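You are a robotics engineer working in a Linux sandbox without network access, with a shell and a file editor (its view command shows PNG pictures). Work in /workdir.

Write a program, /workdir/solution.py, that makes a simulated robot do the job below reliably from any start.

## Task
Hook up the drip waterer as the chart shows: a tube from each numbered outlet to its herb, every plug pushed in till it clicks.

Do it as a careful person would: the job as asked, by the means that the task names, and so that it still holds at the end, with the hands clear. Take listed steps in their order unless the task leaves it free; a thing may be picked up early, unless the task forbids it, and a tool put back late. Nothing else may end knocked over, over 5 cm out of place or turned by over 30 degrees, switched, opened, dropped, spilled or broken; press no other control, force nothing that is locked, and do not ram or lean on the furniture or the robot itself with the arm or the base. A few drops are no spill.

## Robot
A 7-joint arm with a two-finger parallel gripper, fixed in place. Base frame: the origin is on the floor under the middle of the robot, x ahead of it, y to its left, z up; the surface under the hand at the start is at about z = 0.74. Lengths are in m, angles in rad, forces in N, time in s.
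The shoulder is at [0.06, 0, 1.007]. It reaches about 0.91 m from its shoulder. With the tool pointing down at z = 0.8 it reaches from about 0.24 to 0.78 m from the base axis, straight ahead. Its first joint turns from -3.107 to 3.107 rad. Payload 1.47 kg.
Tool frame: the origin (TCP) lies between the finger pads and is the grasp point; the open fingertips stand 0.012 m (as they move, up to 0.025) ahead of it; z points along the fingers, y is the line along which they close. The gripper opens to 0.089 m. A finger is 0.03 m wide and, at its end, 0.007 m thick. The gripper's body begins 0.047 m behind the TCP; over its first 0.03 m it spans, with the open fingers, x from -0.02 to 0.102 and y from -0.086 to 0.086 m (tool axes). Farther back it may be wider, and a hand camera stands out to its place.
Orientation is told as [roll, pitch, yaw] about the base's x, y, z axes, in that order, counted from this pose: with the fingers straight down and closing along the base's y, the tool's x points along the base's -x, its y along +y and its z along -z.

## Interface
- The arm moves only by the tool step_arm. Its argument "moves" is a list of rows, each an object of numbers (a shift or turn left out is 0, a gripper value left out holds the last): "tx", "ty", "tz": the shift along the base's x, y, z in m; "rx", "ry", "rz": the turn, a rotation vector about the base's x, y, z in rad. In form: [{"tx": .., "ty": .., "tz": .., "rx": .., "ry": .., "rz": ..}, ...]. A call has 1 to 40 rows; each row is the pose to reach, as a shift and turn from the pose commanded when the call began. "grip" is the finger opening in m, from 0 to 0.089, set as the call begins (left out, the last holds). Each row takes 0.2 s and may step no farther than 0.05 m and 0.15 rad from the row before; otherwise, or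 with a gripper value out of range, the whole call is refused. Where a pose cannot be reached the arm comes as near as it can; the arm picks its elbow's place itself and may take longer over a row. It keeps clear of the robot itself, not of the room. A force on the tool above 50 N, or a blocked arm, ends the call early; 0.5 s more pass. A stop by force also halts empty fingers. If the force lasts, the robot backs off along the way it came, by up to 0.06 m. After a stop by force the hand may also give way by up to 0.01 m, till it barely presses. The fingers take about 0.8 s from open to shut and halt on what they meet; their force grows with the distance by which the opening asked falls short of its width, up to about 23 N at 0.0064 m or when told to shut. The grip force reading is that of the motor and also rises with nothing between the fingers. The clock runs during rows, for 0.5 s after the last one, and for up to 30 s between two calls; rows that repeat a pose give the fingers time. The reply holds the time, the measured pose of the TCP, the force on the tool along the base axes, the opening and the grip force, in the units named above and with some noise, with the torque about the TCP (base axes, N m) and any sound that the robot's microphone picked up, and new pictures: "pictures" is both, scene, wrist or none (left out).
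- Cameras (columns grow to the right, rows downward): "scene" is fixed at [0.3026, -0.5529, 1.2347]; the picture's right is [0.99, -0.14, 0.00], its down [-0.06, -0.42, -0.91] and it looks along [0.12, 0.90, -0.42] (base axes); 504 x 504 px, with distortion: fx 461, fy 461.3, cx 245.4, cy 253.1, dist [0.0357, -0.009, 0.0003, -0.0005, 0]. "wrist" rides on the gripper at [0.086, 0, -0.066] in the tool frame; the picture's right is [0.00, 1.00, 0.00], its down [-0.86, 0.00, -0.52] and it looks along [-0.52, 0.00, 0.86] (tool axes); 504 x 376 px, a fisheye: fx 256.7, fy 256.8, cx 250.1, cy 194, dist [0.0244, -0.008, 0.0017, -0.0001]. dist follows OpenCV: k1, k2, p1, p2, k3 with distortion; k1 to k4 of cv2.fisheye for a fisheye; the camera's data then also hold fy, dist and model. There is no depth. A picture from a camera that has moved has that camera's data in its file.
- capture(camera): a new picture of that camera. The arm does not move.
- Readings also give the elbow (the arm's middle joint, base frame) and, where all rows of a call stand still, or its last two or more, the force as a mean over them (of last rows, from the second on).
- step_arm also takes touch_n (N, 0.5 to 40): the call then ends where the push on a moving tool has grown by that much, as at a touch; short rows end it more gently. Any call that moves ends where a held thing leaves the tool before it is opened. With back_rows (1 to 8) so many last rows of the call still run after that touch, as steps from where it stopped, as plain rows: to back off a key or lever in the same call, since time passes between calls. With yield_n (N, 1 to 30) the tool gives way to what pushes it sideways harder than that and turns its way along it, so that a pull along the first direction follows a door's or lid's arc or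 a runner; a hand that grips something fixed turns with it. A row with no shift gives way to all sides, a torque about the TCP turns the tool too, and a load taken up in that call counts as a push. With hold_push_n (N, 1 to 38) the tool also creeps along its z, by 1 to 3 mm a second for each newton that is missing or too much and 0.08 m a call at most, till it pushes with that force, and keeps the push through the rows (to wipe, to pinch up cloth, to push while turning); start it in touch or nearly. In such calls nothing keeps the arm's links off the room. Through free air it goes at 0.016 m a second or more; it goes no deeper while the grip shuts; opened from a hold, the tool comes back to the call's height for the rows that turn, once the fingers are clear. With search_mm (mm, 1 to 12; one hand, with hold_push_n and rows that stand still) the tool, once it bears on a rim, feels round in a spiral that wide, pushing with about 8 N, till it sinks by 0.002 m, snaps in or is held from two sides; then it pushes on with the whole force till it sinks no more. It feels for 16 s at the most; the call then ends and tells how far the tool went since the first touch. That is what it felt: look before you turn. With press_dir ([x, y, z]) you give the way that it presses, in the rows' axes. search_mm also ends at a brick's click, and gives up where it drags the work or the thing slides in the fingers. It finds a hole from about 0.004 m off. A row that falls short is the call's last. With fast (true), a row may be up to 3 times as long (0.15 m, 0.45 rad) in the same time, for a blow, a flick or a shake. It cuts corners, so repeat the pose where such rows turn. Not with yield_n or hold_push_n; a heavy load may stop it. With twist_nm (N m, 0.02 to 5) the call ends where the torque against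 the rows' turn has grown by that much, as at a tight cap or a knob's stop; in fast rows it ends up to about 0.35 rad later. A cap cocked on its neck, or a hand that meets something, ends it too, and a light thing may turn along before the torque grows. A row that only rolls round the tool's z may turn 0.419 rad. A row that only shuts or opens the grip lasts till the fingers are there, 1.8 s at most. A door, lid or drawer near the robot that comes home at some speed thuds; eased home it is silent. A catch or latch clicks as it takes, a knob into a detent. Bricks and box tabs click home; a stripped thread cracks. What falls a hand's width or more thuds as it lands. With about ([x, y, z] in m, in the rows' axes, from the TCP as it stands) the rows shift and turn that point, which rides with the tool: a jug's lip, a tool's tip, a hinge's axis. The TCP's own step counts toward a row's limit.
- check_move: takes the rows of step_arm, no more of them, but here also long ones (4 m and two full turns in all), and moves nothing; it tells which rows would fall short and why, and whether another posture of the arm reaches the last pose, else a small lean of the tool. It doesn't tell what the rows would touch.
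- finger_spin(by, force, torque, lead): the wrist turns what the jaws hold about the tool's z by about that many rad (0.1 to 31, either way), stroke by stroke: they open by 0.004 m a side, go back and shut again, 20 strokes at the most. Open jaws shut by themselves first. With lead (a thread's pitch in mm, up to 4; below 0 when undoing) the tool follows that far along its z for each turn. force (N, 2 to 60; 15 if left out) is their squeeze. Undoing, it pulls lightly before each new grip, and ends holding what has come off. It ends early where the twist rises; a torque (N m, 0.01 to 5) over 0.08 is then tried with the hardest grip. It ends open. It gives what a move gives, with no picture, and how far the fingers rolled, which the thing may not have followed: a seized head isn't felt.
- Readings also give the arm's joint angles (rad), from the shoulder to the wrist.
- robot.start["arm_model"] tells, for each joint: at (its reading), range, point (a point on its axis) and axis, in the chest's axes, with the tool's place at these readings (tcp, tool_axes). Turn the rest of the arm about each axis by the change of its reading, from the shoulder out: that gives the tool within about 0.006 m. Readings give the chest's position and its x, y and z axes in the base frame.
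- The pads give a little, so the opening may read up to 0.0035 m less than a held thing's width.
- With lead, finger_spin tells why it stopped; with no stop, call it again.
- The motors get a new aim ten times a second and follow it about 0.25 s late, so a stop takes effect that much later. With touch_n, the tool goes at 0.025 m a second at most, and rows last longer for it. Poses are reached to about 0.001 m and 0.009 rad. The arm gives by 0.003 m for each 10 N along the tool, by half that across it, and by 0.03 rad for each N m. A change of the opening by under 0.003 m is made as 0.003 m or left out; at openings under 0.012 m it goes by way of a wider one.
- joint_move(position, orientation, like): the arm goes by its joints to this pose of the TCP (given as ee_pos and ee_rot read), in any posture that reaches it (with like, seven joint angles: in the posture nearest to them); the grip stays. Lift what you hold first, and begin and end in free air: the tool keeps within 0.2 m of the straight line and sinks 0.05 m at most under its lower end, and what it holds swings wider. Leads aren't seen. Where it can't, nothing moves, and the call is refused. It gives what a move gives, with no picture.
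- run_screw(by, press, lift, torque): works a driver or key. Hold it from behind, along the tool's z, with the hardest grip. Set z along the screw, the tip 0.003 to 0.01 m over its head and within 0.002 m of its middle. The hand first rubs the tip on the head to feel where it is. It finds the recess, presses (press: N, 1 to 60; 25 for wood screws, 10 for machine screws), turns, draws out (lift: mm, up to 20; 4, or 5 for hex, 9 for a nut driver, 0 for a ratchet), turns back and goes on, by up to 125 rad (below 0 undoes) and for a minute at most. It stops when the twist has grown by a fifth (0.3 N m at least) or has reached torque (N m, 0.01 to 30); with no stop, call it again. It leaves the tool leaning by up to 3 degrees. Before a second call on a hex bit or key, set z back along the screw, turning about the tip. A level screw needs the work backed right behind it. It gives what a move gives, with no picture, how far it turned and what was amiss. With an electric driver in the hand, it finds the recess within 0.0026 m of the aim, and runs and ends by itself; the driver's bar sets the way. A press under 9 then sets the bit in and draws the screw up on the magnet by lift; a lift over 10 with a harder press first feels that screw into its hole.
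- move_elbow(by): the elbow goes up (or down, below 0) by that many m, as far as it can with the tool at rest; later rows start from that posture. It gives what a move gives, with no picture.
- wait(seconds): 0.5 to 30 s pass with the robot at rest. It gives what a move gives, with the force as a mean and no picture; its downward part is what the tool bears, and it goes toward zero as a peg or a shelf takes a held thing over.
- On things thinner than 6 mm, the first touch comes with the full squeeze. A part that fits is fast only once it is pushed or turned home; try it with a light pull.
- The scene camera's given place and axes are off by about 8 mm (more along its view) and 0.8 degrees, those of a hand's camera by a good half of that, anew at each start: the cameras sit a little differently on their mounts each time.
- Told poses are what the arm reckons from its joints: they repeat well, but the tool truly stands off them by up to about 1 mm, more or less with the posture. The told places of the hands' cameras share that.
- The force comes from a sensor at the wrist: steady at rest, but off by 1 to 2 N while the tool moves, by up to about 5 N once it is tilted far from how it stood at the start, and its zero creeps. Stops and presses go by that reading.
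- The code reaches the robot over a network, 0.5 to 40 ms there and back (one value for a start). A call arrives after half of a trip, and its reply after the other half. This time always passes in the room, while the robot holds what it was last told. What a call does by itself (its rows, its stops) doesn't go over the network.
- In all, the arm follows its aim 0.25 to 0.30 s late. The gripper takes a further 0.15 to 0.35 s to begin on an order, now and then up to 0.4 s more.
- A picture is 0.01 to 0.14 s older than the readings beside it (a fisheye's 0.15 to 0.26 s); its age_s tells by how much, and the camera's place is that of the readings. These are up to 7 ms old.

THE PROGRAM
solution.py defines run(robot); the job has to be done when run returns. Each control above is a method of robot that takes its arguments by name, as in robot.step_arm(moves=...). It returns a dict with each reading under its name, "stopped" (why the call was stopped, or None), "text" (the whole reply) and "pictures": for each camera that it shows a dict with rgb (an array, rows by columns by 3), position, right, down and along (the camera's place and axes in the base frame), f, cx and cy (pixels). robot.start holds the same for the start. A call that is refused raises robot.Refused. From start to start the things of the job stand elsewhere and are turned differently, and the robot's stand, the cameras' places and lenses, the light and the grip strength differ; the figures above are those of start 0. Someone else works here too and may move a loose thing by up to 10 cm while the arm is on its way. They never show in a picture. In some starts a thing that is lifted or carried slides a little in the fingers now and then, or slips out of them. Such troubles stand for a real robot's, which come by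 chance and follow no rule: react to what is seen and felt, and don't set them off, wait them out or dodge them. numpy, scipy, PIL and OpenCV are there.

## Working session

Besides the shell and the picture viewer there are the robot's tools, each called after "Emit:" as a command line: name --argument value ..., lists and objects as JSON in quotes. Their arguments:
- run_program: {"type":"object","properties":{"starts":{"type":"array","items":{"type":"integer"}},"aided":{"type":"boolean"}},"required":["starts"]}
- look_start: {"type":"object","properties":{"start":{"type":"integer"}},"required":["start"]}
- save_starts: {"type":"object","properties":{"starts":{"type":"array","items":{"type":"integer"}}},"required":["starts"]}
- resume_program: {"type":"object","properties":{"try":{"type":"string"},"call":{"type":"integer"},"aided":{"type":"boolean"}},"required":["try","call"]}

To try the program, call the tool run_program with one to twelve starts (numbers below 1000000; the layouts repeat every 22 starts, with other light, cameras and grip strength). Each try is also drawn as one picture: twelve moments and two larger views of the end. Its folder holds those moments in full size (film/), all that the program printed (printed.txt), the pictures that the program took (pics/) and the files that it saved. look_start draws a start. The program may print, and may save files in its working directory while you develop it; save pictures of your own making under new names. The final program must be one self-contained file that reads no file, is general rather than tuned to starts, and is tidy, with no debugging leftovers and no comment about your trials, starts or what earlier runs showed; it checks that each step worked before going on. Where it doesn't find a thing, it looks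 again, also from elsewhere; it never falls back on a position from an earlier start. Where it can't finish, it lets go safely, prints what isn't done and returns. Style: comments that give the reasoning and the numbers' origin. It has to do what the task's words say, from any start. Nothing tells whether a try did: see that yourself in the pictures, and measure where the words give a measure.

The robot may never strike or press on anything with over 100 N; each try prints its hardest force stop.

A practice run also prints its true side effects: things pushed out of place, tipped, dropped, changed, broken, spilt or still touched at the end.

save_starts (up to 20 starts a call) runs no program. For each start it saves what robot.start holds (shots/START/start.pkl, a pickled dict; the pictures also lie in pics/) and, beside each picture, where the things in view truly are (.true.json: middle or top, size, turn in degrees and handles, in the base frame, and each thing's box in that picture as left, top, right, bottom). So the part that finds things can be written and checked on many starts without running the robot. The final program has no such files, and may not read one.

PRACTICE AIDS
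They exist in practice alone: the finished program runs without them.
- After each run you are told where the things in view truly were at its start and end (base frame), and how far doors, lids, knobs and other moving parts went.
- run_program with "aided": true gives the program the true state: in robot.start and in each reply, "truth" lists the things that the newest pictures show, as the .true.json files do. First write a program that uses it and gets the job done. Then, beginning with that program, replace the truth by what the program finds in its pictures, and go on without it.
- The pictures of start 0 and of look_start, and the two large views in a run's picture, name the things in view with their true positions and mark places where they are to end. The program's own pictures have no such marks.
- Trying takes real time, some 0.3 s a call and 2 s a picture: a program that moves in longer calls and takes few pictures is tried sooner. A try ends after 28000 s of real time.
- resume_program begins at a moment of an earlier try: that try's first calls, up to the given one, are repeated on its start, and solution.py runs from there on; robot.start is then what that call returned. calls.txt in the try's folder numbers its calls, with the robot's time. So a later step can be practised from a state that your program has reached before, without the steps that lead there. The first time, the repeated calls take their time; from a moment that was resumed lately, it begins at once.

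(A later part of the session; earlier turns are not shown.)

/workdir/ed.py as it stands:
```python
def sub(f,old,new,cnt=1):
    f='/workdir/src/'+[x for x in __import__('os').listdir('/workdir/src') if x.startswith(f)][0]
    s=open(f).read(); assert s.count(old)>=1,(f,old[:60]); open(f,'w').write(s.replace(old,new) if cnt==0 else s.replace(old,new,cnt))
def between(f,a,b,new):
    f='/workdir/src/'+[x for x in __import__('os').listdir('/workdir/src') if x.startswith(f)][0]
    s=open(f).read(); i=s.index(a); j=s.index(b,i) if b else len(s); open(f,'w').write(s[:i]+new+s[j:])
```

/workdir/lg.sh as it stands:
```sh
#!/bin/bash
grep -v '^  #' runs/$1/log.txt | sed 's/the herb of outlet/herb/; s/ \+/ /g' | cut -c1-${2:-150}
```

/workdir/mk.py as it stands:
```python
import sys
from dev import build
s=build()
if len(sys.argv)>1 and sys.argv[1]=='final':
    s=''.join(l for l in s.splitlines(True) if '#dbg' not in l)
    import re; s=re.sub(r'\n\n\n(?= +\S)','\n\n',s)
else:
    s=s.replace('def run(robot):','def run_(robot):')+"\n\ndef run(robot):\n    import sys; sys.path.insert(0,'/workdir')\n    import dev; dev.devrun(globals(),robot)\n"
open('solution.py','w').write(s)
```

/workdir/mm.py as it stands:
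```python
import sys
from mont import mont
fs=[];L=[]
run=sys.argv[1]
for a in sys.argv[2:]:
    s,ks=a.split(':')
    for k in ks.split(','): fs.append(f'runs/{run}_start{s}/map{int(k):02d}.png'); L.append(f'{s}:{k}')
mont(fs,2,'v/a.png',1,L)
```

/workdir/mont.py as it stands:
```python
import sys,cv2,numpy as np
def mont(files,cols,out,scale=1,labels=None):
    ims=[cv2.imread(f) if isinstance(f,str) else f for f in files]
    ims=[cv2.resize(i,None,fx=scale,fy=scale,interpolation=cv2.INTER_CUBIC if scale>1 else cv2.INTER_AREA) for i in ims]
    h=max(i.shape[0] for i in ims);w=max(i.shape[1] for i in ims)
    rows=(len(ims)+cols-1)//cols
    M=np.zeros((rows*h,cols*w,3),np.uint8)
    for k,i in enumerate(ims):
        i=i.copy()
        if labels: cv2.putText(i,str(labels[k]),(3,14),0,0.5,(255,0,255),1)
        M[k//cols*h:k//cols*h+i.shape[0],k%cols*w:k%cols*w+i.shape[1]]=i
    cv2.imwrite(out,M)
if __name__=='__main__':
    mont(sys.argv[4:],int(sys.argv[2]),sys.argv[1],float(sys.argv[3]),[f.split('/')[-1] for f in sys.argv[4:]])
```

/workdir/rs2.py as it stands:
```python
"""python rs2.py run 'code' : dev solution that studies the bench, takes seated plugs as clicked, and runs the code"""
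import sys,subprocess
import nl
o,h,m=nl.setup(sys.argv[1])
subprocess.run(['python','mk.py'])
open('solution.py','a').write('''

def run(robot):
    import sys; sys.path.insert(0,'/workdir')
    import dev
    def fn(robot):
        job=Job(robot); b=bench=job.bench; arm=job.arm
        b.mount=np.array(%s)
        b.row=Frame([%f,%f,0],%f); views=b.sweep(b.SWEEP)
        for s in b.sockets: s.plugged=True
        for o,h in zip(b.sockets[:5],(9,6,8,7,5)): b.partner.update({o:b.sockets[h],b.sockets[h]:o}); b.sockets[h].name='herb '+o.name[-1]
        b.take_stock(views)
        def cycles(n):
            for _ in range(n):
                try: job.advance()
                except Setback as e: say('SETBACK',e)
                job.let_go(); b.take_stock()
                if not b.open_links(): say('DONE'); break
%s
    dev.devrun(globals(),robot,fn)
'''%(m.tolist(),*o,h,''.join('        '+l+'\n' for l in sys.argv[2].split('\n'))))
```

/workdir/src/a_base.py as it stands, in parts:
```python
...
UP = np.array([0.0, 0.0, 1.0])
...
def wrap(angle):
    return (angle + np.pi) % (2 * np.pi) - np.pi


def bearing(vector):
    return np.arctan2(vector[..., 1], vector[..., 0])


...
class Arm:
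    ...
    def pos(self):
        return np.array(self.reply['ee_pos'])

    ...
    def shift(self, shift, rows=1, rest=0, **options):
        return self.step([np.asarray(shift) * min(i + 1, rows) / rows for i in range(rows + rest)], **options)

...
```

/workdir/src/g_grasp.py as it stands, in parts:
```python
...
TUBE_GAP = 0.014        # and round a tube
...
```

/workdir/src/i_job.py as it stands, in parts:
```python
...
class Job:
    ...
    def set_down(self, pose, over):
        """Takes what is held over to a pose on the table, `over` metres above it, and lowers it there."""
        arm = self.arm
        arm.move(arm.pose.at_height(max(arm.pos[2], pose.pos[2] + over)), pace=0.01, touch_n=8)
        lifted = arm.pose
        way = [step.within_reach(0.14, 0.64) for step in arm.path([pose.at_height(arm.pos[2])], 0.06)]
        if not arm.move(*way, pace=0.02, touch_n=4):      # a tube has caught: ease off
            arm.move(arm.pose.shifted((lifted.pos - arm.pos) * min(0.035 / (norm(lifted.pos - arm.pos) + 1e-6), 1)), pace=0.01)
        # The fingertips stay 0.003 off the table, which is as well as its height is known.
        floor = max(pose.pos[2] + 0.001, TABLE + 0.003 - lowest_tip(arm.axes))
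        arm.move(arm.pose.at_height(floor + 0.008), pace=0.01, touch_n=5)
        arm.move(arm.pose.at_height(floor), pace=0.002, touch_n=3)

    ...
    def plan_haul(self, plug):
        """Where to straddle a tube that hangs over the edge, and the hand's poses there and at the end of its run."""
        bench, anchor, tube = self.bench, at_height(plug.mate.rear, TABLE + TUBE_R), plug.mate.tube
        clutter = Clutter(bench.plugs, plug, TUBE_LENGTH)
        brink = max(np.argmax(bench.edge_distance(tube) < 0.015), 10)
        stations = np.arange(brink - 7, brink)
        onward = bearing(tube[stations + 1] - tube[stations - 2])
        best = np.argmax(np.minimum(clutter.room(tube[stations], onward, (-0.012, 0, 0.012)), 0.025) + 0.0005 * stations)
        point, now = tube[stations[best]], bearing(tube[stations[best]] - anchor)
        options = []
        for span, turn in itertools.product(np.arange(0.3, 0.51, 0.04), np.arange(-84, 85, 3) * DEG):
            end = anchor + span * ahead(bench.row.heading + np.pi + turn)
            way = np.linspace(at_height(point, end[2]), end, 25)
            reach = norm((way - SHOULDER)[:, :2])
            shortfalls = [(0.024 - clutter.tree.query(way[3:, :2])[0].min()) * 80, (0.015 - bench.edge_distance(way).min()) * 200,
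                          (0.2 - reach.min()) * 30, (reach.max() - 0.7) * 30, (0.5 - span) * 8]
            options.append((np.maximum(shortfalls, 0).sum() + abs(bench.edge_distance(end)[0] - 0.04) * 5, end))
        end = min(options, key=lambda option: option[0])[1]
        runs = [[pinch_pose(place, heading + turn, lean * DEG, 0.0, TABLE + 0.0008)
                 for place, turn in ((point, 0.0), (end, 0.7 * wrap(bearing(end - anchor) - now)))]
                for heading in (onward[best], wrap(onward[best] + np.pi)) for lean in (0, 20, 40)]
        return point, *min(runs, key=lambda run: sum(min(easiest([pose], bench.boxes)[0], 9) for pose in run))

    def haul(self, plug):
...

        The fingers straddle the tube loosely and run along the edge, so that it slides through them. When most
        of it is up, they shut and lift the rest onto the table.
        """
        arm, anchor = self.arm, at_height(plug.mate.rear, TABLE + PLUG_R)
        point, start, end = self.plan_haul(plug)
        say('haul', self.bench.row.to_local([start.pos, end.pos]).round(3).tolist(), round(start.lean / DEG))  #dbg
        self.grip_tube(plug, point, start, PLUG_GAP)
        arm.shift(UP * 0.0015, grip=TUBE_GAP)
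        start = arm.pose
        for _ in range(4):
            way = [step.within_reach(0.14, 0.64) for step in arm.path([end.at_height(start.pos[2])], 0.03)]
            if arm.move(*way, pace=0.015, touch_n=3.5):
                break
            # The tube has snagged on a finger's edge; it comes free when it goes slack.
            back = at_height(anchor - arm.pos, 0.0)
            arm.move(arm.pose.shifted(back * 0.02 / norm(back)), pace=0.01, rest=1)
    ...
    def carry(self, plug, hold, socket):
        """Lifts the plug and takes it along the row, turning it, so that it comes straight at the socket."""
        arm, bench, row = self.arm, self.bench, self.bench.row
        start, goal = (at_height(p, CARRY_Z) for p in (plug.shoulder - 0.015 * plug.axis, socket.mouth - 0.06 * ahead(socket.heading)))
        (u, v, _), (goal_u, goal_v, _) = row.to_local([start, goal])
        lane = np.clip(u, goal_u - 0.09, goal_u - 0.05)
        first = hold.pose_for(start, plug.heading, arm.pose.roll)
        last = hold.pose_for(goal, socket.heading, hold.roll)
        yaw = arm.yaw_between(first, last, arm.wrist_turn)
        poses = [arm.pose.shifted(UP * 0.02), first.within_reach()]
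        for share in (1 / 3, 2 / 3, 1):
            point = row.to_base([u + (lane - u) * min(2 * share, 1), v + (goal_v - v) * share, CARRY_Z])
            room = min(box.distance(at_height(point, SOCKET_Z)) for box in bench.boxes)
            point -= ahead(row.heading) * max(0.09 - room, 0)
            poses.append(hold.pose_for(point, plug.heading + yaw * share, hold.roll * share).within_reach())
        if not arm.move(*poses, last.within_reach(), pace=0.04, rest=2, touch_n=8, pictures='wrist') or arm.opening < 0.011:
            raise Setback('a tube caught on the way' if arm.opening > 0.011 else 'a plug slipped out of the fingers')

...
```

View /workdir/v/a.png

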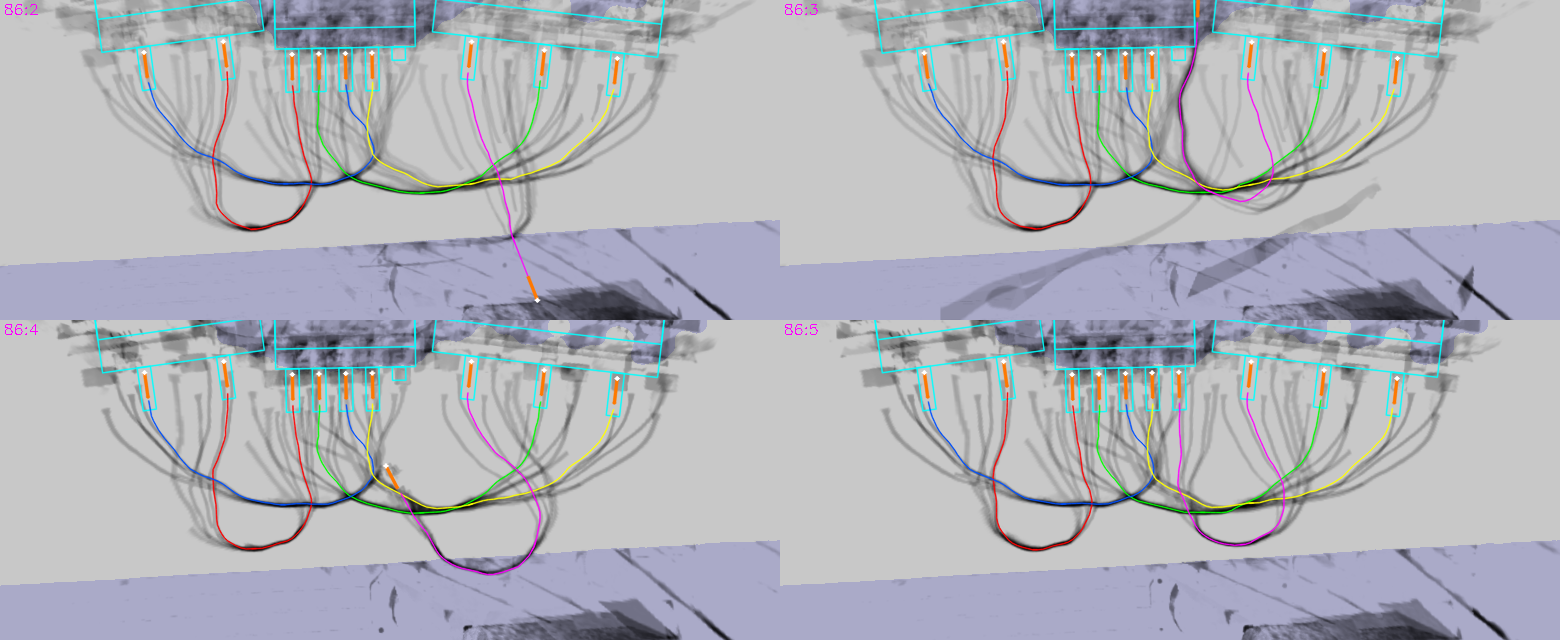

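```bash
cd /workdir && cat > e.py <<'EOF'
from ed import *
sub('i',"arm.shift(UP * 0.0015, grip=TUBE_GAP)","arm.shift(UP * 0.0015, grip=0.034)")
sub('i',"(end, 0.7 * wrap(bearing(end - anchor) - now))","(end, wrap(bearing(end - anchor) - now))")
EOF
python e.py; python rs2.py 043_start86 'cycles(2)'
```

```text
(no output)
```

Emit:
resume_program --try "043_start86" --call 375 --aided true

```text
start 86: the program ran to its end; ended at 1478 s after 96 calls; force stops 0; side effects: none; picture: runs/049_start86/film.png
truly, at the start (base frame, m): drip tube middle [0.344, 0.207, 0.743]; tube plug middle [0.33, 0.505, 0.747], turned 2.0 degrees; tube plug middle [0.358, -0.091, 0.747], turned -177.0 degrees; drip tube middle [0.377, 0.308, 0.744]; tube plug middle [0.369, 0.606, 0.747], turned 2.0 degrees; tube plug middle [0.383, 0.009, 0.747], turned -179.0 degrees; drip tube middle [0.461, 0.402, 0.745]; tube plug middle [0.519, 0.694, 0.748], turned -23.0 degrees; tube plug middle [0.4, 0.11, 0.748], turned -173.0 degrees; drip tube middle [0.471, 0.23, 0.743]; tube plug middle [0.454, 0.528, 0.747], turned 2.0 degrees; tube plug middle [0.484, -0.068, 0.747], turned -178.0 degrees; drip tube middle [0.471, 0.311, 0.748]; tube plug middle [0.454, 0.602, 0.748], turned 13.0 degrees; tube plug middle [0.381, 0.036, 0.758], turned 143.0 degrees; long herb box middle [0.647, 0.047, 0.826], turned -100.0 degrees
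truly, at the end (base frame, m): drip tube middle [0.433, 0.246, 0.773]; tube plug middle [0.568, 0.277, 0.802], turned 87.0 degrees; tube plug middle [0.577, 0.171, 0.802], turned -120.0 degrees; drip tube middle [0.437, 0.493, 0.77]; tube plug middle [0.572, 0.436, 0.802], turned 95.0 degrees; drip tube middle [0.44, 0.248, 0.77]; tube plug middle [0.571, 0.397, 0.802], turned 90.0 degrees; tube plug middle [0.559, 0.062, 0.801], turned 74.0 degrees; drip tube middle [0.438, 0.168, 0.77]; tube plug middle [0.569, 0.317, 0.801], turned -83.0 degrees; tube plug middle [0.54, -0.046, 0.802], turned -113.0 degrees; drip tube middle [0.458, 0.467, 0.769]; tube plug middle [0.57, 0.356, 0.802], turned -88.0 degrees; long herb box middle [0.647, 0.047, 0.826], turned -100.0 degrees
```

```bash
cd /workdir && R=runs/$(ls runs | tail -1); echo $R; grep -v '^  #' $R/log.txt | cut -c1-200 | grep -v '^twist'; grep -A22 '^haul' $R/log.txt | sed 's/ j \[[^]]*\]//' | cut -c1-125 | grep -v 'n[16] ' | head -36
```

```text
runs/049_start86
stock 1 views 11 hid 1 [(60, 37, 'SS'), (54, 24, 'SS'), (58, 6, 'SS'), (52, 6, 'SS'), (66, 24, 'S')] boxes [[-3, 1], [2, -296], [7, 241]]
== next outlet 5 [-0.352 -0.194  0.443] -167 1.0
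haul [[-0.251, -0.174, 0.766], [-0.124, -0.672, 0.766]] 0
tube at [-0.251 -0.174  0.754] 0.8313 -0.0005 0.021
touch [-0.4  0.3 -0.8] True
grip 0.0043
grip 0.0084
stock 2 views 11 hid 0 [(66, 120, 'SS'), (53, 70, 'SS'), (58, 16, 'SS'), (54, 16, 'SS'), (55, 70, 'S')] boxes [[-3, 1], [2, -297], [7, 241]]
== next outlet 5 [-0.169 -0.665  0.745] -99 0.0
close 0.88 [-0.9  0.2  0.1] z 5.6 turn -0 pitch 0
free 0.03 True lean 10 stretch 0.34
touch [ 0.8 -0.4  0.1] True
grip 0.0148
in hand 0.64 3.0 0.2
cube 0.28 [-0.5 -2.3]
cube 0.5 [0.4 1.1]
felt -0.4
enter [-5.3 -0.   0.6] [-3.4  0.5  0.8]
stock 3 views 11 hid 0 [(61, 156, 'SS'), (52, 170, 'SS'), (63, 24, 'SS'), (56, 24, 'SS'), (68, 170, 'SS')] boxes [[-2, 1], [2, -296], [6, 243]]
DONE
haul [[-0.251, -0.174, 0.766], [-0.124, -0.672, 0.766]] 0
  #16 step n13 {'grip': 0.089} PIC t1226/45 [0.2555, 0.2092, 0.8947] F [0.2, -0.6, 0.6] o 0.0887  
tube at [-0.251 -0.174  0.754] 0.8313 -0.0005 0.021
  #19 step n11 {'touch_n': 3}  t1232/50 [0.3278, 0.1958, 0.765] F [0.8, -0.4, 1.0] o 0.0212  stopped in row 11: the force on 
touch [-0.4  0.3 -0.8] True
grip 0.0043
  #22 step n20 {'touch_n': 3.5}  t1247/102 [0.3825, -0.0842, 0.7672] F [1.0, 1.4, 0.7] o 0.0339  
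  #23 step n16 {'touch_n': 3.5}  t1255/137 [0.4145, -0.2465, 0.7645] F [0.6, 2.4, 0.8] o 0.0339  stopped in row 13: the force
  #24 step n3   t1256/142 [0.4206, -0.2284, 0.7655] F [0.7, -0.5, 0.7] o 0.0336  
grip 0.0084
  #28 step n9 {'touch_n': 8}  t1267/188 [0.4328, -0.2789, 0.8858] F [0.4, -0.3, 0.3] o 0.0084  
  #29 step n3 {'touch_n': 4}  t1270/200 [0.3885, -0.2639, 0.8859] F [0.4, -0.8, 0.2] o 0.0084  
  #30 step n11 {'touch_n': 5}  t1275/222 [0.3883, -0.2646, 0.7762] F [0.1, -0.5, 0.5] o 0.0084  
  #31 step n5 {'touch_n': 3}  t1276/226 [0.388, -0.2645, 0.7682] F [0.4, -0.6, 0.3] o 0.0084  
  #33 step n3   t1278/230 [0.3887, -0.2645, 0.7988] F [0.8, -0.6, 0.5] o 0.0139  
```

```bash
cd /workdir && cat > e.py <<'EOF'
from ed import *
sub('i',"arm.shift(UP * 0.0015, grip=0.034)","arm.shift(UP * 0.0015, grip=0.034)      # in a narrower slot the tube jams")
EOF
python e.py; cp -r src src_049; python seq.py 043_start67 8 17; cp v/a.png v/b.png; python seq.py 043_start82 2 11
```

```text
15
17
```

View /workdir/v/b.png

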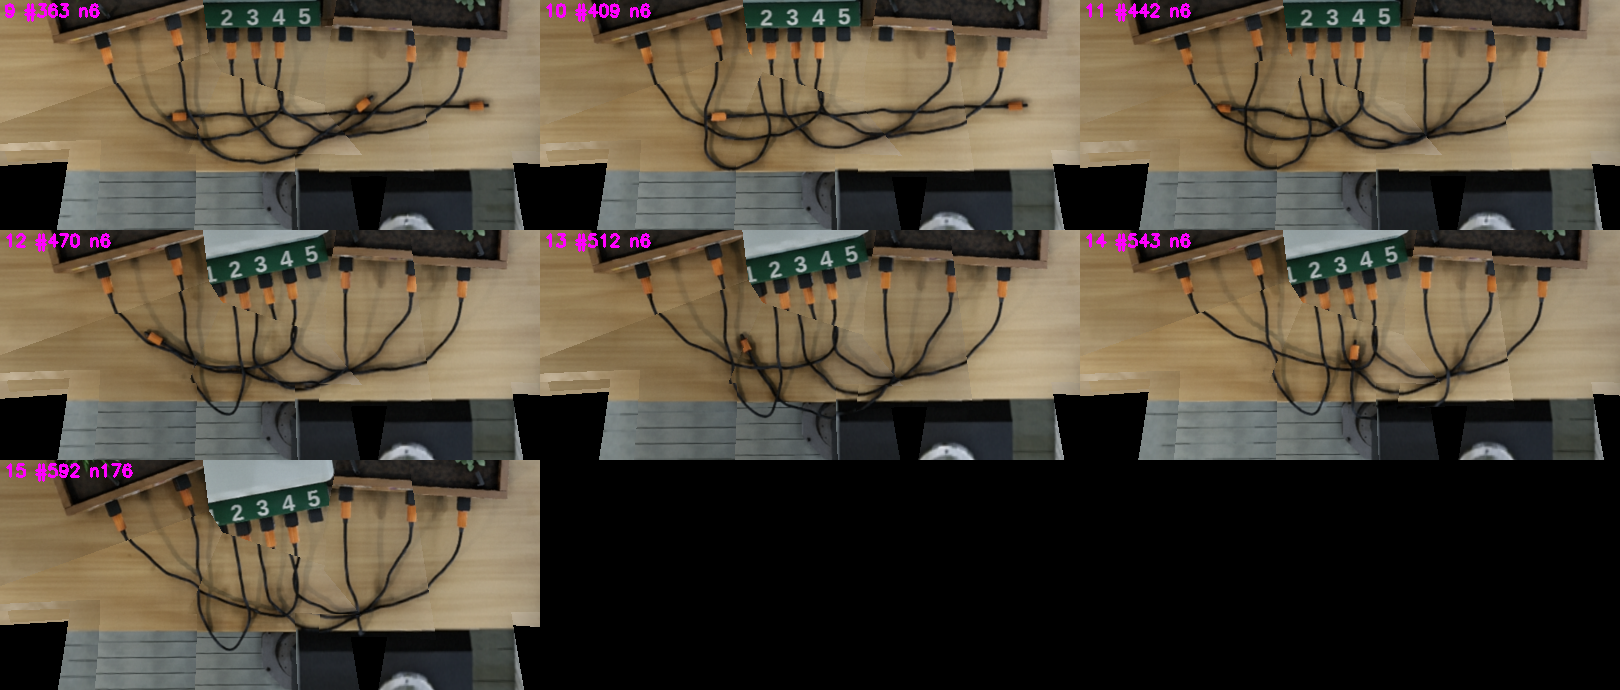

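View /workdir/v/a.png

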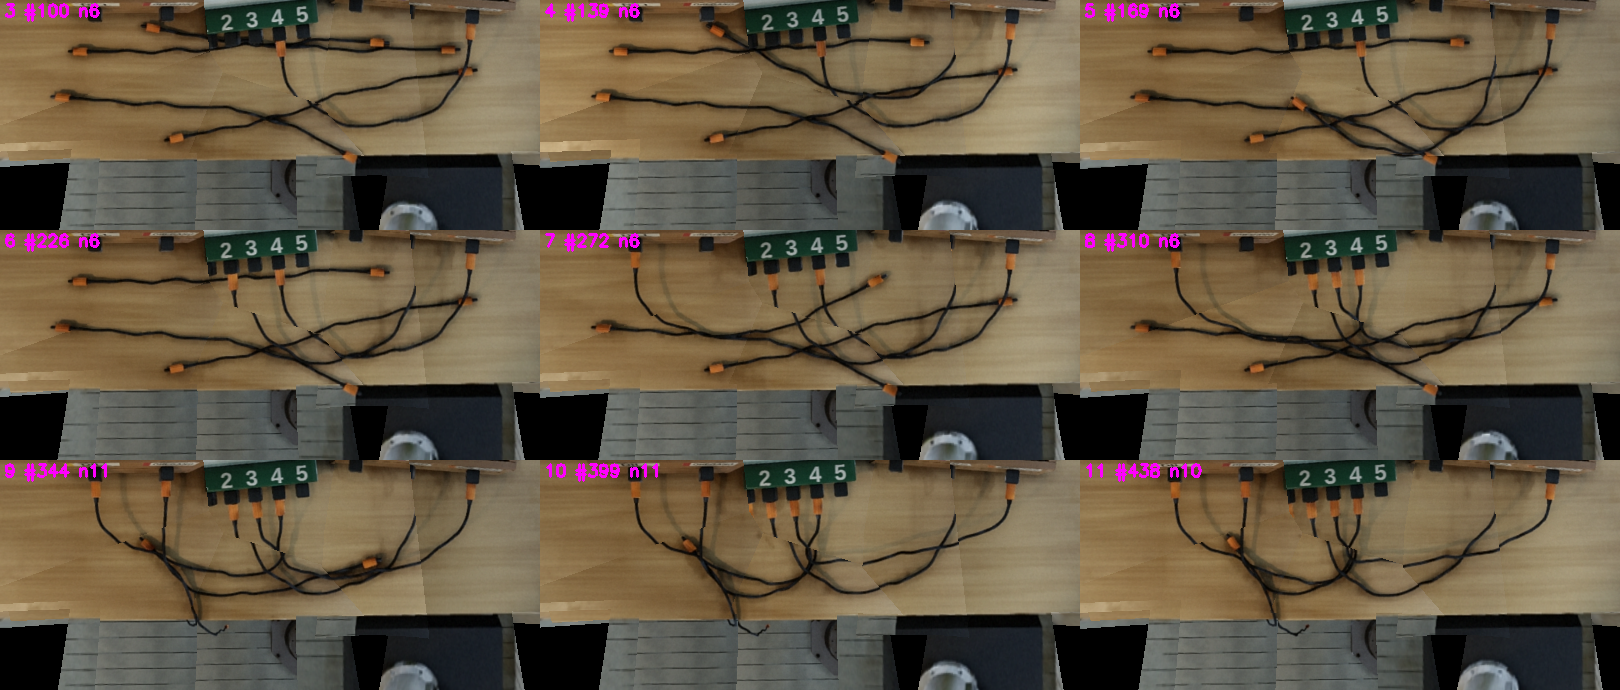

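```bash
cd /workdir && cat > e.py <<'EOF'
from ed import *
sub('i',"pose.pos[2] + over)), pace=0.01, touch_n=8)","pose.pos[2] + over)), pace=0.01, touch_n=5)")
sub('i',"pace=0.04, rest=2, touch_n=8, pictures='wrist') or arm.opening","pace=0.04, rest=2, touch_n=5, pictures='wrist') or arm.opening")
EOF
python e.py; python nl.py 043_start82:3 043_start82:8 043_start82:10 043_start67:8 043_start86:7 2>&1 | tail -12; python mk.py; cat ov.sh
```

```text
043_start82:3 [(43, 105), (32, 145), (40, 137), (28, 105), (31, 111)] hidden []
   next None [-0.24  -0.18   0.745] None aim [0. 0. 0.]
043_start82:8 [(47, 18), (47, 7), (48, 7), (25, 14), (32, 20)] hidden []
   next None [-0.244 -0.182  0.746] None aim [0. 0. 0.]
043_start82:10 [(49, 38), (41, 16), (49, 16), (50, 18), (65, 54)] hidden [array([-0.337,  0.085,  0.339])]
   next None [-0.099  0.222  0.748] None aim [ 0.033 -0.743  0.   ]
043_start67:8 [(46, 13), (51, 32), (56, 32), (40, 83), (26, 13)] hidden []
   next outlet 1 [-0.209 -0.302  0.746] 1.0 aim [0. 0. 0.]
043_start86:7 [(62, 79), (53, 3), (56, 3), (39, 88), (36, 64)] hidden []
   next None [-0.202 -0.457  0.745] None aim [-0.    -0.194  0.   ]
#!/bin/bash
./lg.sh $1 ${2:-130} | grep -v '^twist\|^cube\|^felt\|^in hand\|^touch\|^grip\|^enter\|^free\|^close\|^mount' | sed 's/boxes.*//; s/views \([0-9]*\) hid/v\1 h/; s/, '"''"')/)/g; s/== next /> /' | awk '/^stock/{printf "\n%s %s %s %s", $2,$3,$4,$5; next} {printf " | %s", $0}'; echo
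```

Emit:
run_program --starts '[67,82,86,49,50,84,85,36]' --aided true

```text
start 67: the program ran to its end; ended at 1412 s after 443 calls; force stops 0; side effects: none; picture: runs/050_start67/film.png
truly, at the start (base frame, m): drip tube middle [0.326, 0.157, 0.743]; tube plug middle [0.315, 0.455, 0.747], turned 2.0 degrees; tube plug middle [0.336, -0.141, 0.747], turned -178.0 degrees; drip tube middle [0.271, 0.253, 0.743]; tube plug middle [0.27, 0.552, 0.747], turned 0.0 degrees; tube plug middle [0.272, -0.045, 0.747], turned -179.0 degrees; drip tube middle [0.384, 0.187, 0.743]; tube plug middle [0.394, 0.485, 0.747], turned -2.0 degrees; tube plug middle [0.374, -0.111, 0.747], turned 178.0 degrees; drip tube middle [0.358, 0.321, 0.743]; tube plug middle [0.35, 0.62, 0.747], turned 2.0 degrees; tube plug middle [0.341, 0.024, 0.747], turned -9.0 degrees; drip tube middle [0.415, 0.25, 0.743]; tube plug middle [0.415, 0.549, 0.747], turned 0.0 degrees; tube plug middle [0.415, -0.048, 0.747], turned -179.0 degrees; long herb box middle [0.535, -0.004, 0.826], turned -94.0 degrees
truly, at the end (base frame, m): drip tube middle [0.336, 0.368, 0.769]; tube plug middle [0.471, 0.476, 0.801], turned 90.0 degrees; tube plug middle [0.457, 0.371, 0.802], turned 79.0 degrees; drip tube middle [0.306, 0.174, 0.77]; tube plug middle [0.459, 0.212, 0.802], turned 85.0 degrees; tube plug middle [0.453, 0.112, 0.801], turned -110.0 degrees; drip tube middle [0.34, 0.112, 0.776]; tube plug middle [0.458, 0.252, 0.801], turned -87.0 degrees; tube plug middle [0.439, -0.107, 0.802], turned -100.0 degrees; drip tube middle [0.322, 0.411, 0.771]; tube plug middle [0.441, 0.592, 0.801], turned 101.0 degrees; tube plug middle [0.457, 0.291, 0.803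], turned 87.0 degrees; drip tube middle [0.324, 0.177, 0.764]; tube plug middle [0.457, 0.331, 0.801], turned -87.0 degrees; tube plug middle [0.447, 0.002, 0.801], turned -102.0 degrees; short herb box middle [0.542, 0.559, 0.826], turned -76.0 degrees
All five tubes are plugged in as the chart shows.

start 82: the program ran to its end; ended at 1032 s after 854 calls; force stops 0; side effects: none; picture: runs/050_start82/film.png
truly, at the start (base frame, m): drip tube middle [0.23, -0.267, 0.743]; tube plug middle [0.521, -0.201, 0.747], turned -79.0 degrees; tube plug middle [-0.061, -0.328, 0.747], turned 99.0 degrees; drip tube middle [0.451, -0.249, 0.745]; tube plug middle [0.747, -0.285, 0.747], turned 85.0 degrees; tube plug middle [0.171, -0.16, 0.747], turned -120.0 degrees; drip tube middle [0.339, -0.289, 0.745]; tube plug middle [0.631, -0.35, 0.747], turned 73.0 degrees; tube plug middle [0.044, -0.244, 0.747], turned -99.0 degrees; drip tube middle [0.412, -0.383, 0.743]; tube plug middle [0.711, -0.377, 0.747], turned -91.0 degrees; tube plug middle [0.114, -0.388, 0.747], turned -93.0 degrees; drip tube middle [0.27, -0.386, 0.745]; tube plug middle [0.566, -0.423, 0.747], turned 79.0 degrees; tube plug middle [-0.027, -0.373, 0.747], turned -91.0 degrees
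truly, at the end (base frame, m): drip tube middle [0.23, -0.265, 0.743]; tube plug middle [0.521, -0.201, 0.747], turned -80.0 degrees; tube plug middle [-0.062, -0.328, 0.748], turned -82.0 degrees; drip tube middle [0.388, -0.252, 0.747]; tube plug middle [0.685, -0.255, 0.748], turned -104.0 degrees; tube plug middle [0.105, -0.307, 0.748], turned 120.0 degrees; drip tube middle [0.115, -0.277, 0.766]; tube plug middle [0.307, -0.388, 0.801], turned -164.0 degrees; tube plug middle [-0.065, -0.411, 0.802], turned -2.0 degrees; drip tube middle [0.412, -0.38, 0.743]; tube plug middle [0.711, -0.377, 0.748], turned -91.0 degrees; tube plug middle [0.114, -0.388, 0.748], turned 87.0 degrees; drip tube middle [0.151, -0.274, 0.76]; tube plug middle [0.34, -0.397, 0.748], turned -166.0 degrees; tube plug middle [0.044, -0.419, 0.802], turned -1.0 degrees; long herb box middle [0.037, -0.509, 0.826], turned 175.0 degrees
Stopped: dev cap.
Not done: the tube from outlet 1 to its herb.
Not done: the tube from outlet 2 to its herb.
Not done: the tube from outlet 3 to its herb.
Not done: the tube from outlet 5 to its herb.

start 86: the program ran to its end; ended at 1406 s after 441 calls; force stops 0; side effects: none; picture: runs/050_start86/film.png
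truly, at the start (base frame, m): drip tube middle [0.344, 0.207, 0.743]; tube plug middle [0.33, 0.505, 0.747], turned 2.0 degrees; tube plug middle [0.358, -0.091, 0.747], turned -177.0 degrees; drip tube middle [0.377, 0.308, 0.744]; tube plug middle [0.369, 0.606, 0.747], turned 2.0 degrees; tube plug middle [0.383, 0.009, 0.747], turned -179.0 degrees; drip tube middle [0.461, 0.402, 0.745]; tube plug middle [0.519, 0.694, 0.748], turned -23.0 degrees; tube plug middle [0.4, 0.11, 0.748], turned -173.0 degrees; drip tube middle [0.471, 0.23, 0.743]; tube plug middle [0.454, 0.528, 0.747], turned 2.0 degrees; tube plug middle [0.484, -0.068, 0.747], turned -178.0 degrees; drip tube middle [0.471, 0.311, 0.748]; tube plug middle [0.454, 0.602, 0.748], turned 13.0 degrees; tube plug middle [0.381, 0.036, 0.758], turned 143.0 degrees; long herb box middle [0.647, 0.047, 0.826], turned -100.0 degrees
truly, at the end (base frame, m): drip tube middle [0.424, 0.241, 0.771]; tube plug middle [0.568, 0.277, 0.802], turned 63.0 degrees; tube plug middle [0.577, 0.17, 0.802], turned -99.0 degrees; drip tube middle [0.436, 0.5, 0.77]; tube plug middle [0.597, 0.536, 0.802], turned 90.0 degrees; tube plug middle [0.572, 0.436, 0.802], turned 100.0 degrees; drip tube middle [0.444, 0.253, 0.771]; tube plug middle [0.57, 0.397, 0.802], turned 88.0 degrees; tube plug middle [0.559, 0.062, 0.802], turned 75.0 degrees; drip tube middle [0.44, 0.169, 0.767]; tube plug middle [0.569, 0.317, 0.801], turned -84.0 degrees; tube plug middle [0.54, -0.046, 0.802], turned -109.0 degrees; drip tube middle [0.458, 0.47, 0.768]; tube plug middle [0.588, 0.655, 0.802], turned -82.0 degrees; tube plug middle [0.57, 0.356, 0.802], turned -88.0 degrees; short herb box middle [0.681, 0.606, 0.826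], turned -85.0 degrees
All five tubes are plugged in as the chart shows.

start 49: the program ran to its end; ended at 2045 s after 766 calls; force stops 0; side effects: drip tube a on the floor; drip tube b on the floor; drip tube b on the floor; picture: runs/050_start49/film.png
truly, at the start (base frame, m): drip tube middle [0.34, 0.399, 0.745]; tube plug middle [0.415, 0.686, 0.747], turned -11.0 degrees; tube plug middle [0.306, 0.108, 0.747], turned -172.0 degrees; drip tube middle [0.354, 0.381, 0.743]; tube plug middle [0.354, 0.678, 0.747], turned -7.0 degrees; tube plug middle [0.357, 0.085, 0.747], turned -9.0 degrees; drip tube middle [0.426, 0.162, 0.745]; tube plug middle [0.406, 0.46, 0.748], turned -104.0 degrees; tube plug middle [0.439, -0.136, 0.747], turned 179.0 degrees; drip tube middle [0.4, 0.26, 0.743]; tube plug middle [0.423, 0.557, 0.747], turned -2.0 degrees; tube plug middle [0.385, -0.037, 0.747], turned -176.0 degrees; drip tube middle [0.46, 0.293, 0.743]; tube plug middle [0.461, 0.592, 0.747], turned -1.0 degrees; tube plug middle [0.458, -0.005, 0.747], turned -180.0 degrees; drip waterer middle [0.633, 0.356, 0.816], turned -89.0 degrees
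truly, at the end (base frame, m): drip tube middle [0.087, 0.615, 0.003]; drip tube middle [0.405, 0.229, 0.77]; tube plug middle [0.527, 0.393, 0.802], turned -88.0 degrees; tube plug middle [0.524, 0.048, 0.802], turned -101.0 degrees; drip tube middle [0.412, 0.148, 0.767]; tube plug middle [0.53, 0.313, 0.801], turned -86.0 degrees; tube plug middle [0.523, -0.061, 0.802], turned -98.0 degrees; drip tube middle [0.394, 0.463, 0.769]; tube plug middle [0.484, 0.663, 0.802], turned 97.0 degrees; tube plug middle [0.529, 0.353, 0.802], turned 90.0 degrees; short herb box middle [0.579, 0.616, 0.826], turned -83.0 degrees
Stopped: dev cap.
Not done: the tube from outlet 1 to its herb.
Not done: the tube from outlet 5 to its herb.

start 50: the program ran to its end; ended at 1799 s after 622 calls; force stops 1, the hardest at 50 N; side effects: none; picture: runs/050_start50/film.png
truly, at the start (base frame, m): drip tube middle [0.401, 0.183, 0.745]; tube plug middle [0.417, 0.481, 0.747], turned 179.0 degrees; tube plug middle [0.388, -0.114, 0.747], turned 3.0 degrees; drip tube middle [0.265, 0.253, 0.743]; tube plug middle [0.252, 0.551, 0.747], turned 2.0 degrees; tube plug middle [0.278, -0.045, 0.747], turned -177.0 degrees; drip tube middle [0.344, 0.344, 0.745]; tube plug middle [0.346, 0.642, 0.747], turned 3.0 degrees; tube plug middle [0.341, 0.046, 0.747], turned -177.0 degrees; drip tube middle [0.345, 0.342, 0.744]; tube plug middle [0.305, 0.638, 0.747], turned 54.0 degrees; tube plug middle [0.393, 0.048, 0.748], turned -11.0 degrees; drip tube middle [0.397, 0.255, 0.743]; tube plug middle [0.364, 0.551, 0.747], turned 1.0 degrees; tube plug middle [0.438, -0.04, 0.747], turned -174.0 degrees; long herb box middle [0.582, -0.011, 0.826],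 turned -87.0 degrees
truly, at the end (base frame, m): drip tube middle [0.389, 0.193, 0.771]; tube plug middle [0.468, 0.344, 0.801], turned 83.0 degrees; tube plug middle [0.492, -0.015, 0.802], turned 94.0 degrees; drip tube middle [0.328, 0.154, 0.773]; tube plug middle [0.467, 0.223, 0.802], turned 92.0 degrees; tube plug middle [0.487, 0.095, 0.802], turned -89.0 degrees; drip tube middle [0.326, 0.422, 0.767]; tube plug middle [0.459, 0.589, 0.802], turned -58.0 degrees; tube plug middle [0.469, 0.303, 0.801], turned -96.0 degrees; drip tube middle [0.377, 0.347, 0.78]; tube plug middle [0.506, 0.478, 0.802], turned 103.0 degrees; tube plug middle [0.469, 0.382, 0.802], turned -82.0 degrees; drip tube middle [0.402, 0.109, 0.786]; tube plug middle [0.468, 0.264, 0.802], turned -91.0 degrees; tube plug middle [0.498, -0.124, 0.802], turned -94.0 degrees; short herb box middle [0.563, 0.57, 0.826], turned -67.0 degrees
All five tubes are plugged in as the chart shows.

start 84: the program ran to its end; ended at 1446 s after 464 calls; force stops 0; side effects: none; picture: runs/050_start84/film.png
truly, at the start (base frame, m): drip tube middle [0.295, 0.192, 0.743]; tube plug middle [0.296, 0.491, 0.747], turned -1.0 degrees; tube plug middle [0.293, -0.106, 0.747], turned -180.0 degrees; drip tube middle [0.354, 0.329, 0.743]; tube plug middle [0.346, 0.627, 0.747], turned 1.0 degrees; tube plug middle [0.362, 0.03, 0.747], turned -178.0 degrees; drip tube middle [0.453, 0.173, 0.747]; tube plug middle [0.535, 0.459, 0.747], turned 165.0 degrees; tube plug middle [0.422, -0.119, 0.747], turned 7.0 degrees; drip tube middle [0.463, 0.312, 0.743]; tube plug middle [0.437, 0.609, 0.747], turned 4.0 degrees; tube plug middle [0.479, 0.014, 0.747], turned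 177.0 degrees; drip tube middle [0.437, 0.199, 0.745]; tube plug middle [0.506, 0.473, 0.748], turned -47.0 degrees; tube plug middle [0.475, -0.091, 0.747], turned -168.0 degrees; drip waterer middle [0.63, 0.314, 0.816], turned -88.0 degrees
truly, at the end (base frame, m): drip tube middle [0.389, 0.182, 0.77]; tube plug middle [0.53, 0.231, 0.802], turned 83.0 degrees; tube plug middle [0.547, 0.114, 0.802], turned -103.0 degrees; drip tube middle [0.381, 0.455, 0.77]; tube plug middle [0.537, 0.514, 0.802], turned 90.0 degrees; tube plug middle [0.524, 0.39, 0.802], turned -91.0 degrees; drip tube middle [0.399, 0.181, 0.767]; tube plug middle [0.524, 0.35, 0.802], turned -86.0 degrees; tube plug middle [0.532, 0.005, 0.801], turned -105.0 degrees; drip tube middle [0.409, 0.438, 0.768]; tube plug middle [0.524, 0.633, 0.802], turned 96.0 degrees; tube plug middle [0.526, 0.31, 0.802], turned 92.0 degrees; drip tube middle [0.412, 0.117, 0.77]; tube plug middle [0.528, 0.271, 0.801], turned -86.0 degrees; tube plug middle [0.516, -0.103, 0.802], turned -104.0 degrees; short herb box middle [0.619, 0.586, 0.826], turned -84.0 degrees
All five tubes are plugged in as the chart shows.

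start 85: the program ran to its end; ended at 1343 s after 399 calls; force stops 0; side effects: none; picture: runs/050_start85/film.png
truly, at the start (base frame, m): drip tube middle [0.253, -0.198, 0.743]; tube plug middle [0.551, -0.205, 0.747], turned -92.0 degrees; tube plug middle [-0.046, -0.191, 0.747], turned 89.0 degrees; drip tube middle [0.353, -0.234, 0.743]; tube plug middle [0.651, -0.212, 0.747], turned -86.0 degrees; tube plug middle [0.055, -0.255, 0.747], turned 95.0 degrees; drip tube middle [0.205, -0.29, 0.743]; tube plug middle [0.503, -0.269, 0.747], turned -86.0 degrees; tube plug middle [-0.092, -0.312, 0.747], turned 95.0 degrees; drip tube middle [0.324, -0.308, 0.743]; tube plug middle [0.622, -0.3, 0.747], turned -89.0 degrees; tube plug middle [0.026, -0.317, 0.747], turned 92.0 degrees; drip tube middle [0.268, -0.348, 0.743]; tube plug middle [0.567, -0.343, 0.747], turned -89.0 degrees; tube plug middle [-0.03, -0.354, 0.747], turned 91.0 degrees
truly, at the end (base frame, m): drip tube middle [0.231, -0.286, 0.771]; tube plug middle [0.269, -0.432, 0.802], turned -150.0 degrees; tube plug middle [0.163, -0.439, 0.802], turned 171.0 degrees; drip tube middle [0.477, -0.295, 0.77]; tube plug middle [0.536, -0.455, 0.802], turned 6.0 degrees; tube plug middle [0.428, -0.432, 0.801], turned 171.0 degrees; drip tube middle [0.156, -0.301, 0.768]; tube plug middle [0.309, -0.432, 0.801], turned -172.0 degrees; tube plug middle [-0.054, -0.404, 0.802], turned 161.0 degrees; drip tube middle [0.23, -0.296, 0.767]; tube plug middle [0.388, -0.433, 0.802], turned -174.0 degrees; tube plug middle [0.054, -0.421, 0.801], turned 159.0 degrees; drip tube middle [0.448, -0.302, 0.766]; tube plug middle [0.645, -0.409, 0.801], turned 6.0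 degrees; tube plug middle [0.348, -0.433, 0.802], turned -166.0 degrees; short herb box middle [0.627, -0.513, 0.826], turned -157.0 degrees
All five tubes are plugged in as the chart shows.

start 36: the program ran to its end; ended at 1287 s after 453 calls; force stops 0; side effects: none; picture: runs/050_start36/film.png
truly, at the start (base frame, m): drip tube middle [0.354, 0.122, 0.746]; tube plug middle [0.467, 0.389, 0.747], turned -38.0 degrees; tube plug middle [0.335, -0.17, 0.747], turned -175.0 degrees; drip tube middle [0.313, 0.209, 0.746]; tube plug middle [0.298, 0.501, 0.747], turned 7.0 degrees; tube plug middle [0.227, -0.062, 0.73], turned 151.0 degrees; drip tube middle [0.363, 0.24, 0.743]; tube plug middle [0.364, 0.539, 0.747], turned 0.0 degrees; tube plug middle [0.363, -0.058, 0.747], turned -180.0 degrees; drip tube middle [0.501, 0.31, 0.746]; tube plug middle [0.438, 0.6, 0.747], turned -167.0 degrees; tube plug middle [0.521, 0.016, 0.747], turned -5.0 degrees; drip tube middle [0.524, 0.139, 0.745]; tube plug middle [0.512, 0.436, 0.747], turned -175.0 degrees; tube plug middle [0.495, -0.155, 0.748], turned -35.0 degrees; drip waterer middle [0.62, 0.259, 0.816], turned -88.0 degrees
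truly, at the end (base frame, m): drip tube middle [0.423, 0.022, 0.767]; tube plug middle [0.518, 0.214, 0.801], turned -84.0 degrees; tube plug middle [0.562, -0.165, 0.802], turned -94.0 degrees; drip tube middle [0.352, 0.199, 0.746]; tube plug middle [0.309, 0.488, 0.748], turned 178.0 degrees; tube plug middle [0.479, -0.064, 0.748], turned 23.0 degrees; drip tube middle [0.383, 0.243, 0.743]; tube plug middle [0.342, 0.539, 0.748], turned 8.0 degrees; tube plug middle [0.433, -0.051, 0.748], turned -169.0 degrees; drip tube middle [0.372, 0.356, 0.763]; tube plug middle [0.521, 0.57, 0.801], turned 102.0 degrees; tube plug middle [0.33, 0.152, 0.752], turned -65.0 degrees; drip tube middle [0.339, 0.253, 0.748]; tube plug middle [0.437, 0.465, 0.748], turned 109.0 degrees; tube plug middle [0.468, 0.025, 0.748], turned 41.0 degrees; drip waterer middle [0.621, 0.258, 0.816], turned -88.0 degrees
Stopped: dev cap.
Not done: the tube from outlet 1 to its herb.
Not done: the tube from outlet 2 to its herb.
Not done: the tube from outlet 3 to its herb.
Not done: the tube from outlet 5 to its herb.
```

```bash
cd /workdir; ./ov.sh 050_start82 110; python mm.py 050 82:1,2,5,6,7,8,12,20
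```

```text
1 v6 h 0 | > None [-0.235 -0.179 0.745] -121 None | rearrange 0 [(1.7, 'topX'), (2.21, 10), (2.56, 3), (3.18, 27), (3.19, 31), (3.24, 'topX'), (3.28, 38), (3.31,  | by top [ 0.1758 -0.0556 0. ] 45
2 v6 h 0 | > herb 4 [-0.149 -0.304 0.746] -99 0.0
3 v6 h 0 | > outlet 4 [-0.097 0.1 0.746] 76 0.48
4 v6 h 0 | > herb 2 [-0.02 -0.374 0.746] -90 0.0
5 v6 h 0 | > outlet 2 [0.018 0.173 0.747] 61 1.0 | rearrange 0 [(3.16, 37), (3.83, 38), (4.35, 24), (8.08, 52), (8.23, 50)] | by tube [-0.0581 -0.1607 0. ] | tube at [-0.104 -0.112 0.743] 0.9505 0.0025 0.0167 | SETBACK the  | SETBACK the  | SETBACK the  | SETBACK the  | SETBACK the  | SETBACK the  | SETBACK the  | SETBACK the [ WARN:0@0.021] global loadsave.cpp:275 findDecoder imread_('runs/050_start82/map06.png'): can't open/read file: check file path/integrity
[ WARN:0@0.021] global loadsave.cpp:275 findDecoder imread_('runs/050_start82/map07.png'): can't open/read file: check file path/integrity
[ WARN:0@0.021] global loadsave.cpp:275 findDecoder imread_('runs/050_start82/map08.png'): can't open/read file: check file path/integrity
[ WARN:0@0.021] global loadsave.cpp:275 findDecoder imread_('runs/050_start82/map12.png'): can't open/read file: check file path/integrity
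[ WARN:0@0.021] global loadsave.cpp:275 findDecoder imread_('runs/050_start82/map20.png'): can't open/read file: check file path/integrity
Traceback (most recent call last):
  File "/workdir/mm.py", line 8, in <module>
    mont(fs,2,'v/a.png',1,L)
    ~~~~^^^^^^^^^^^^^^^^^^^^
  File "/workdir/mont.py", line 4, in mont
    ims=[cv2.resize(i,None,fx=scale,fy=scale,interpolation=cv2.INTER_CUBIC if scale>1 else cv2.INTER_AREA) for i in ims]
         ~~~~~~~~~~^^^^^^^^^^^^^^^^^^^^^^^^^^^^^^^^^^^^^^^^^^^^^^^^^^^^^^^^^^^^^^^^^^^^^^^^^^^^^^^^^^^^^^^
cv2.error: OpenCV(4.12.0) /io/opencv/modules/imgproc/src/resize.cpp:4208: error: (-215:Assertion failed) !ssize.empty() in function 'resize'
```

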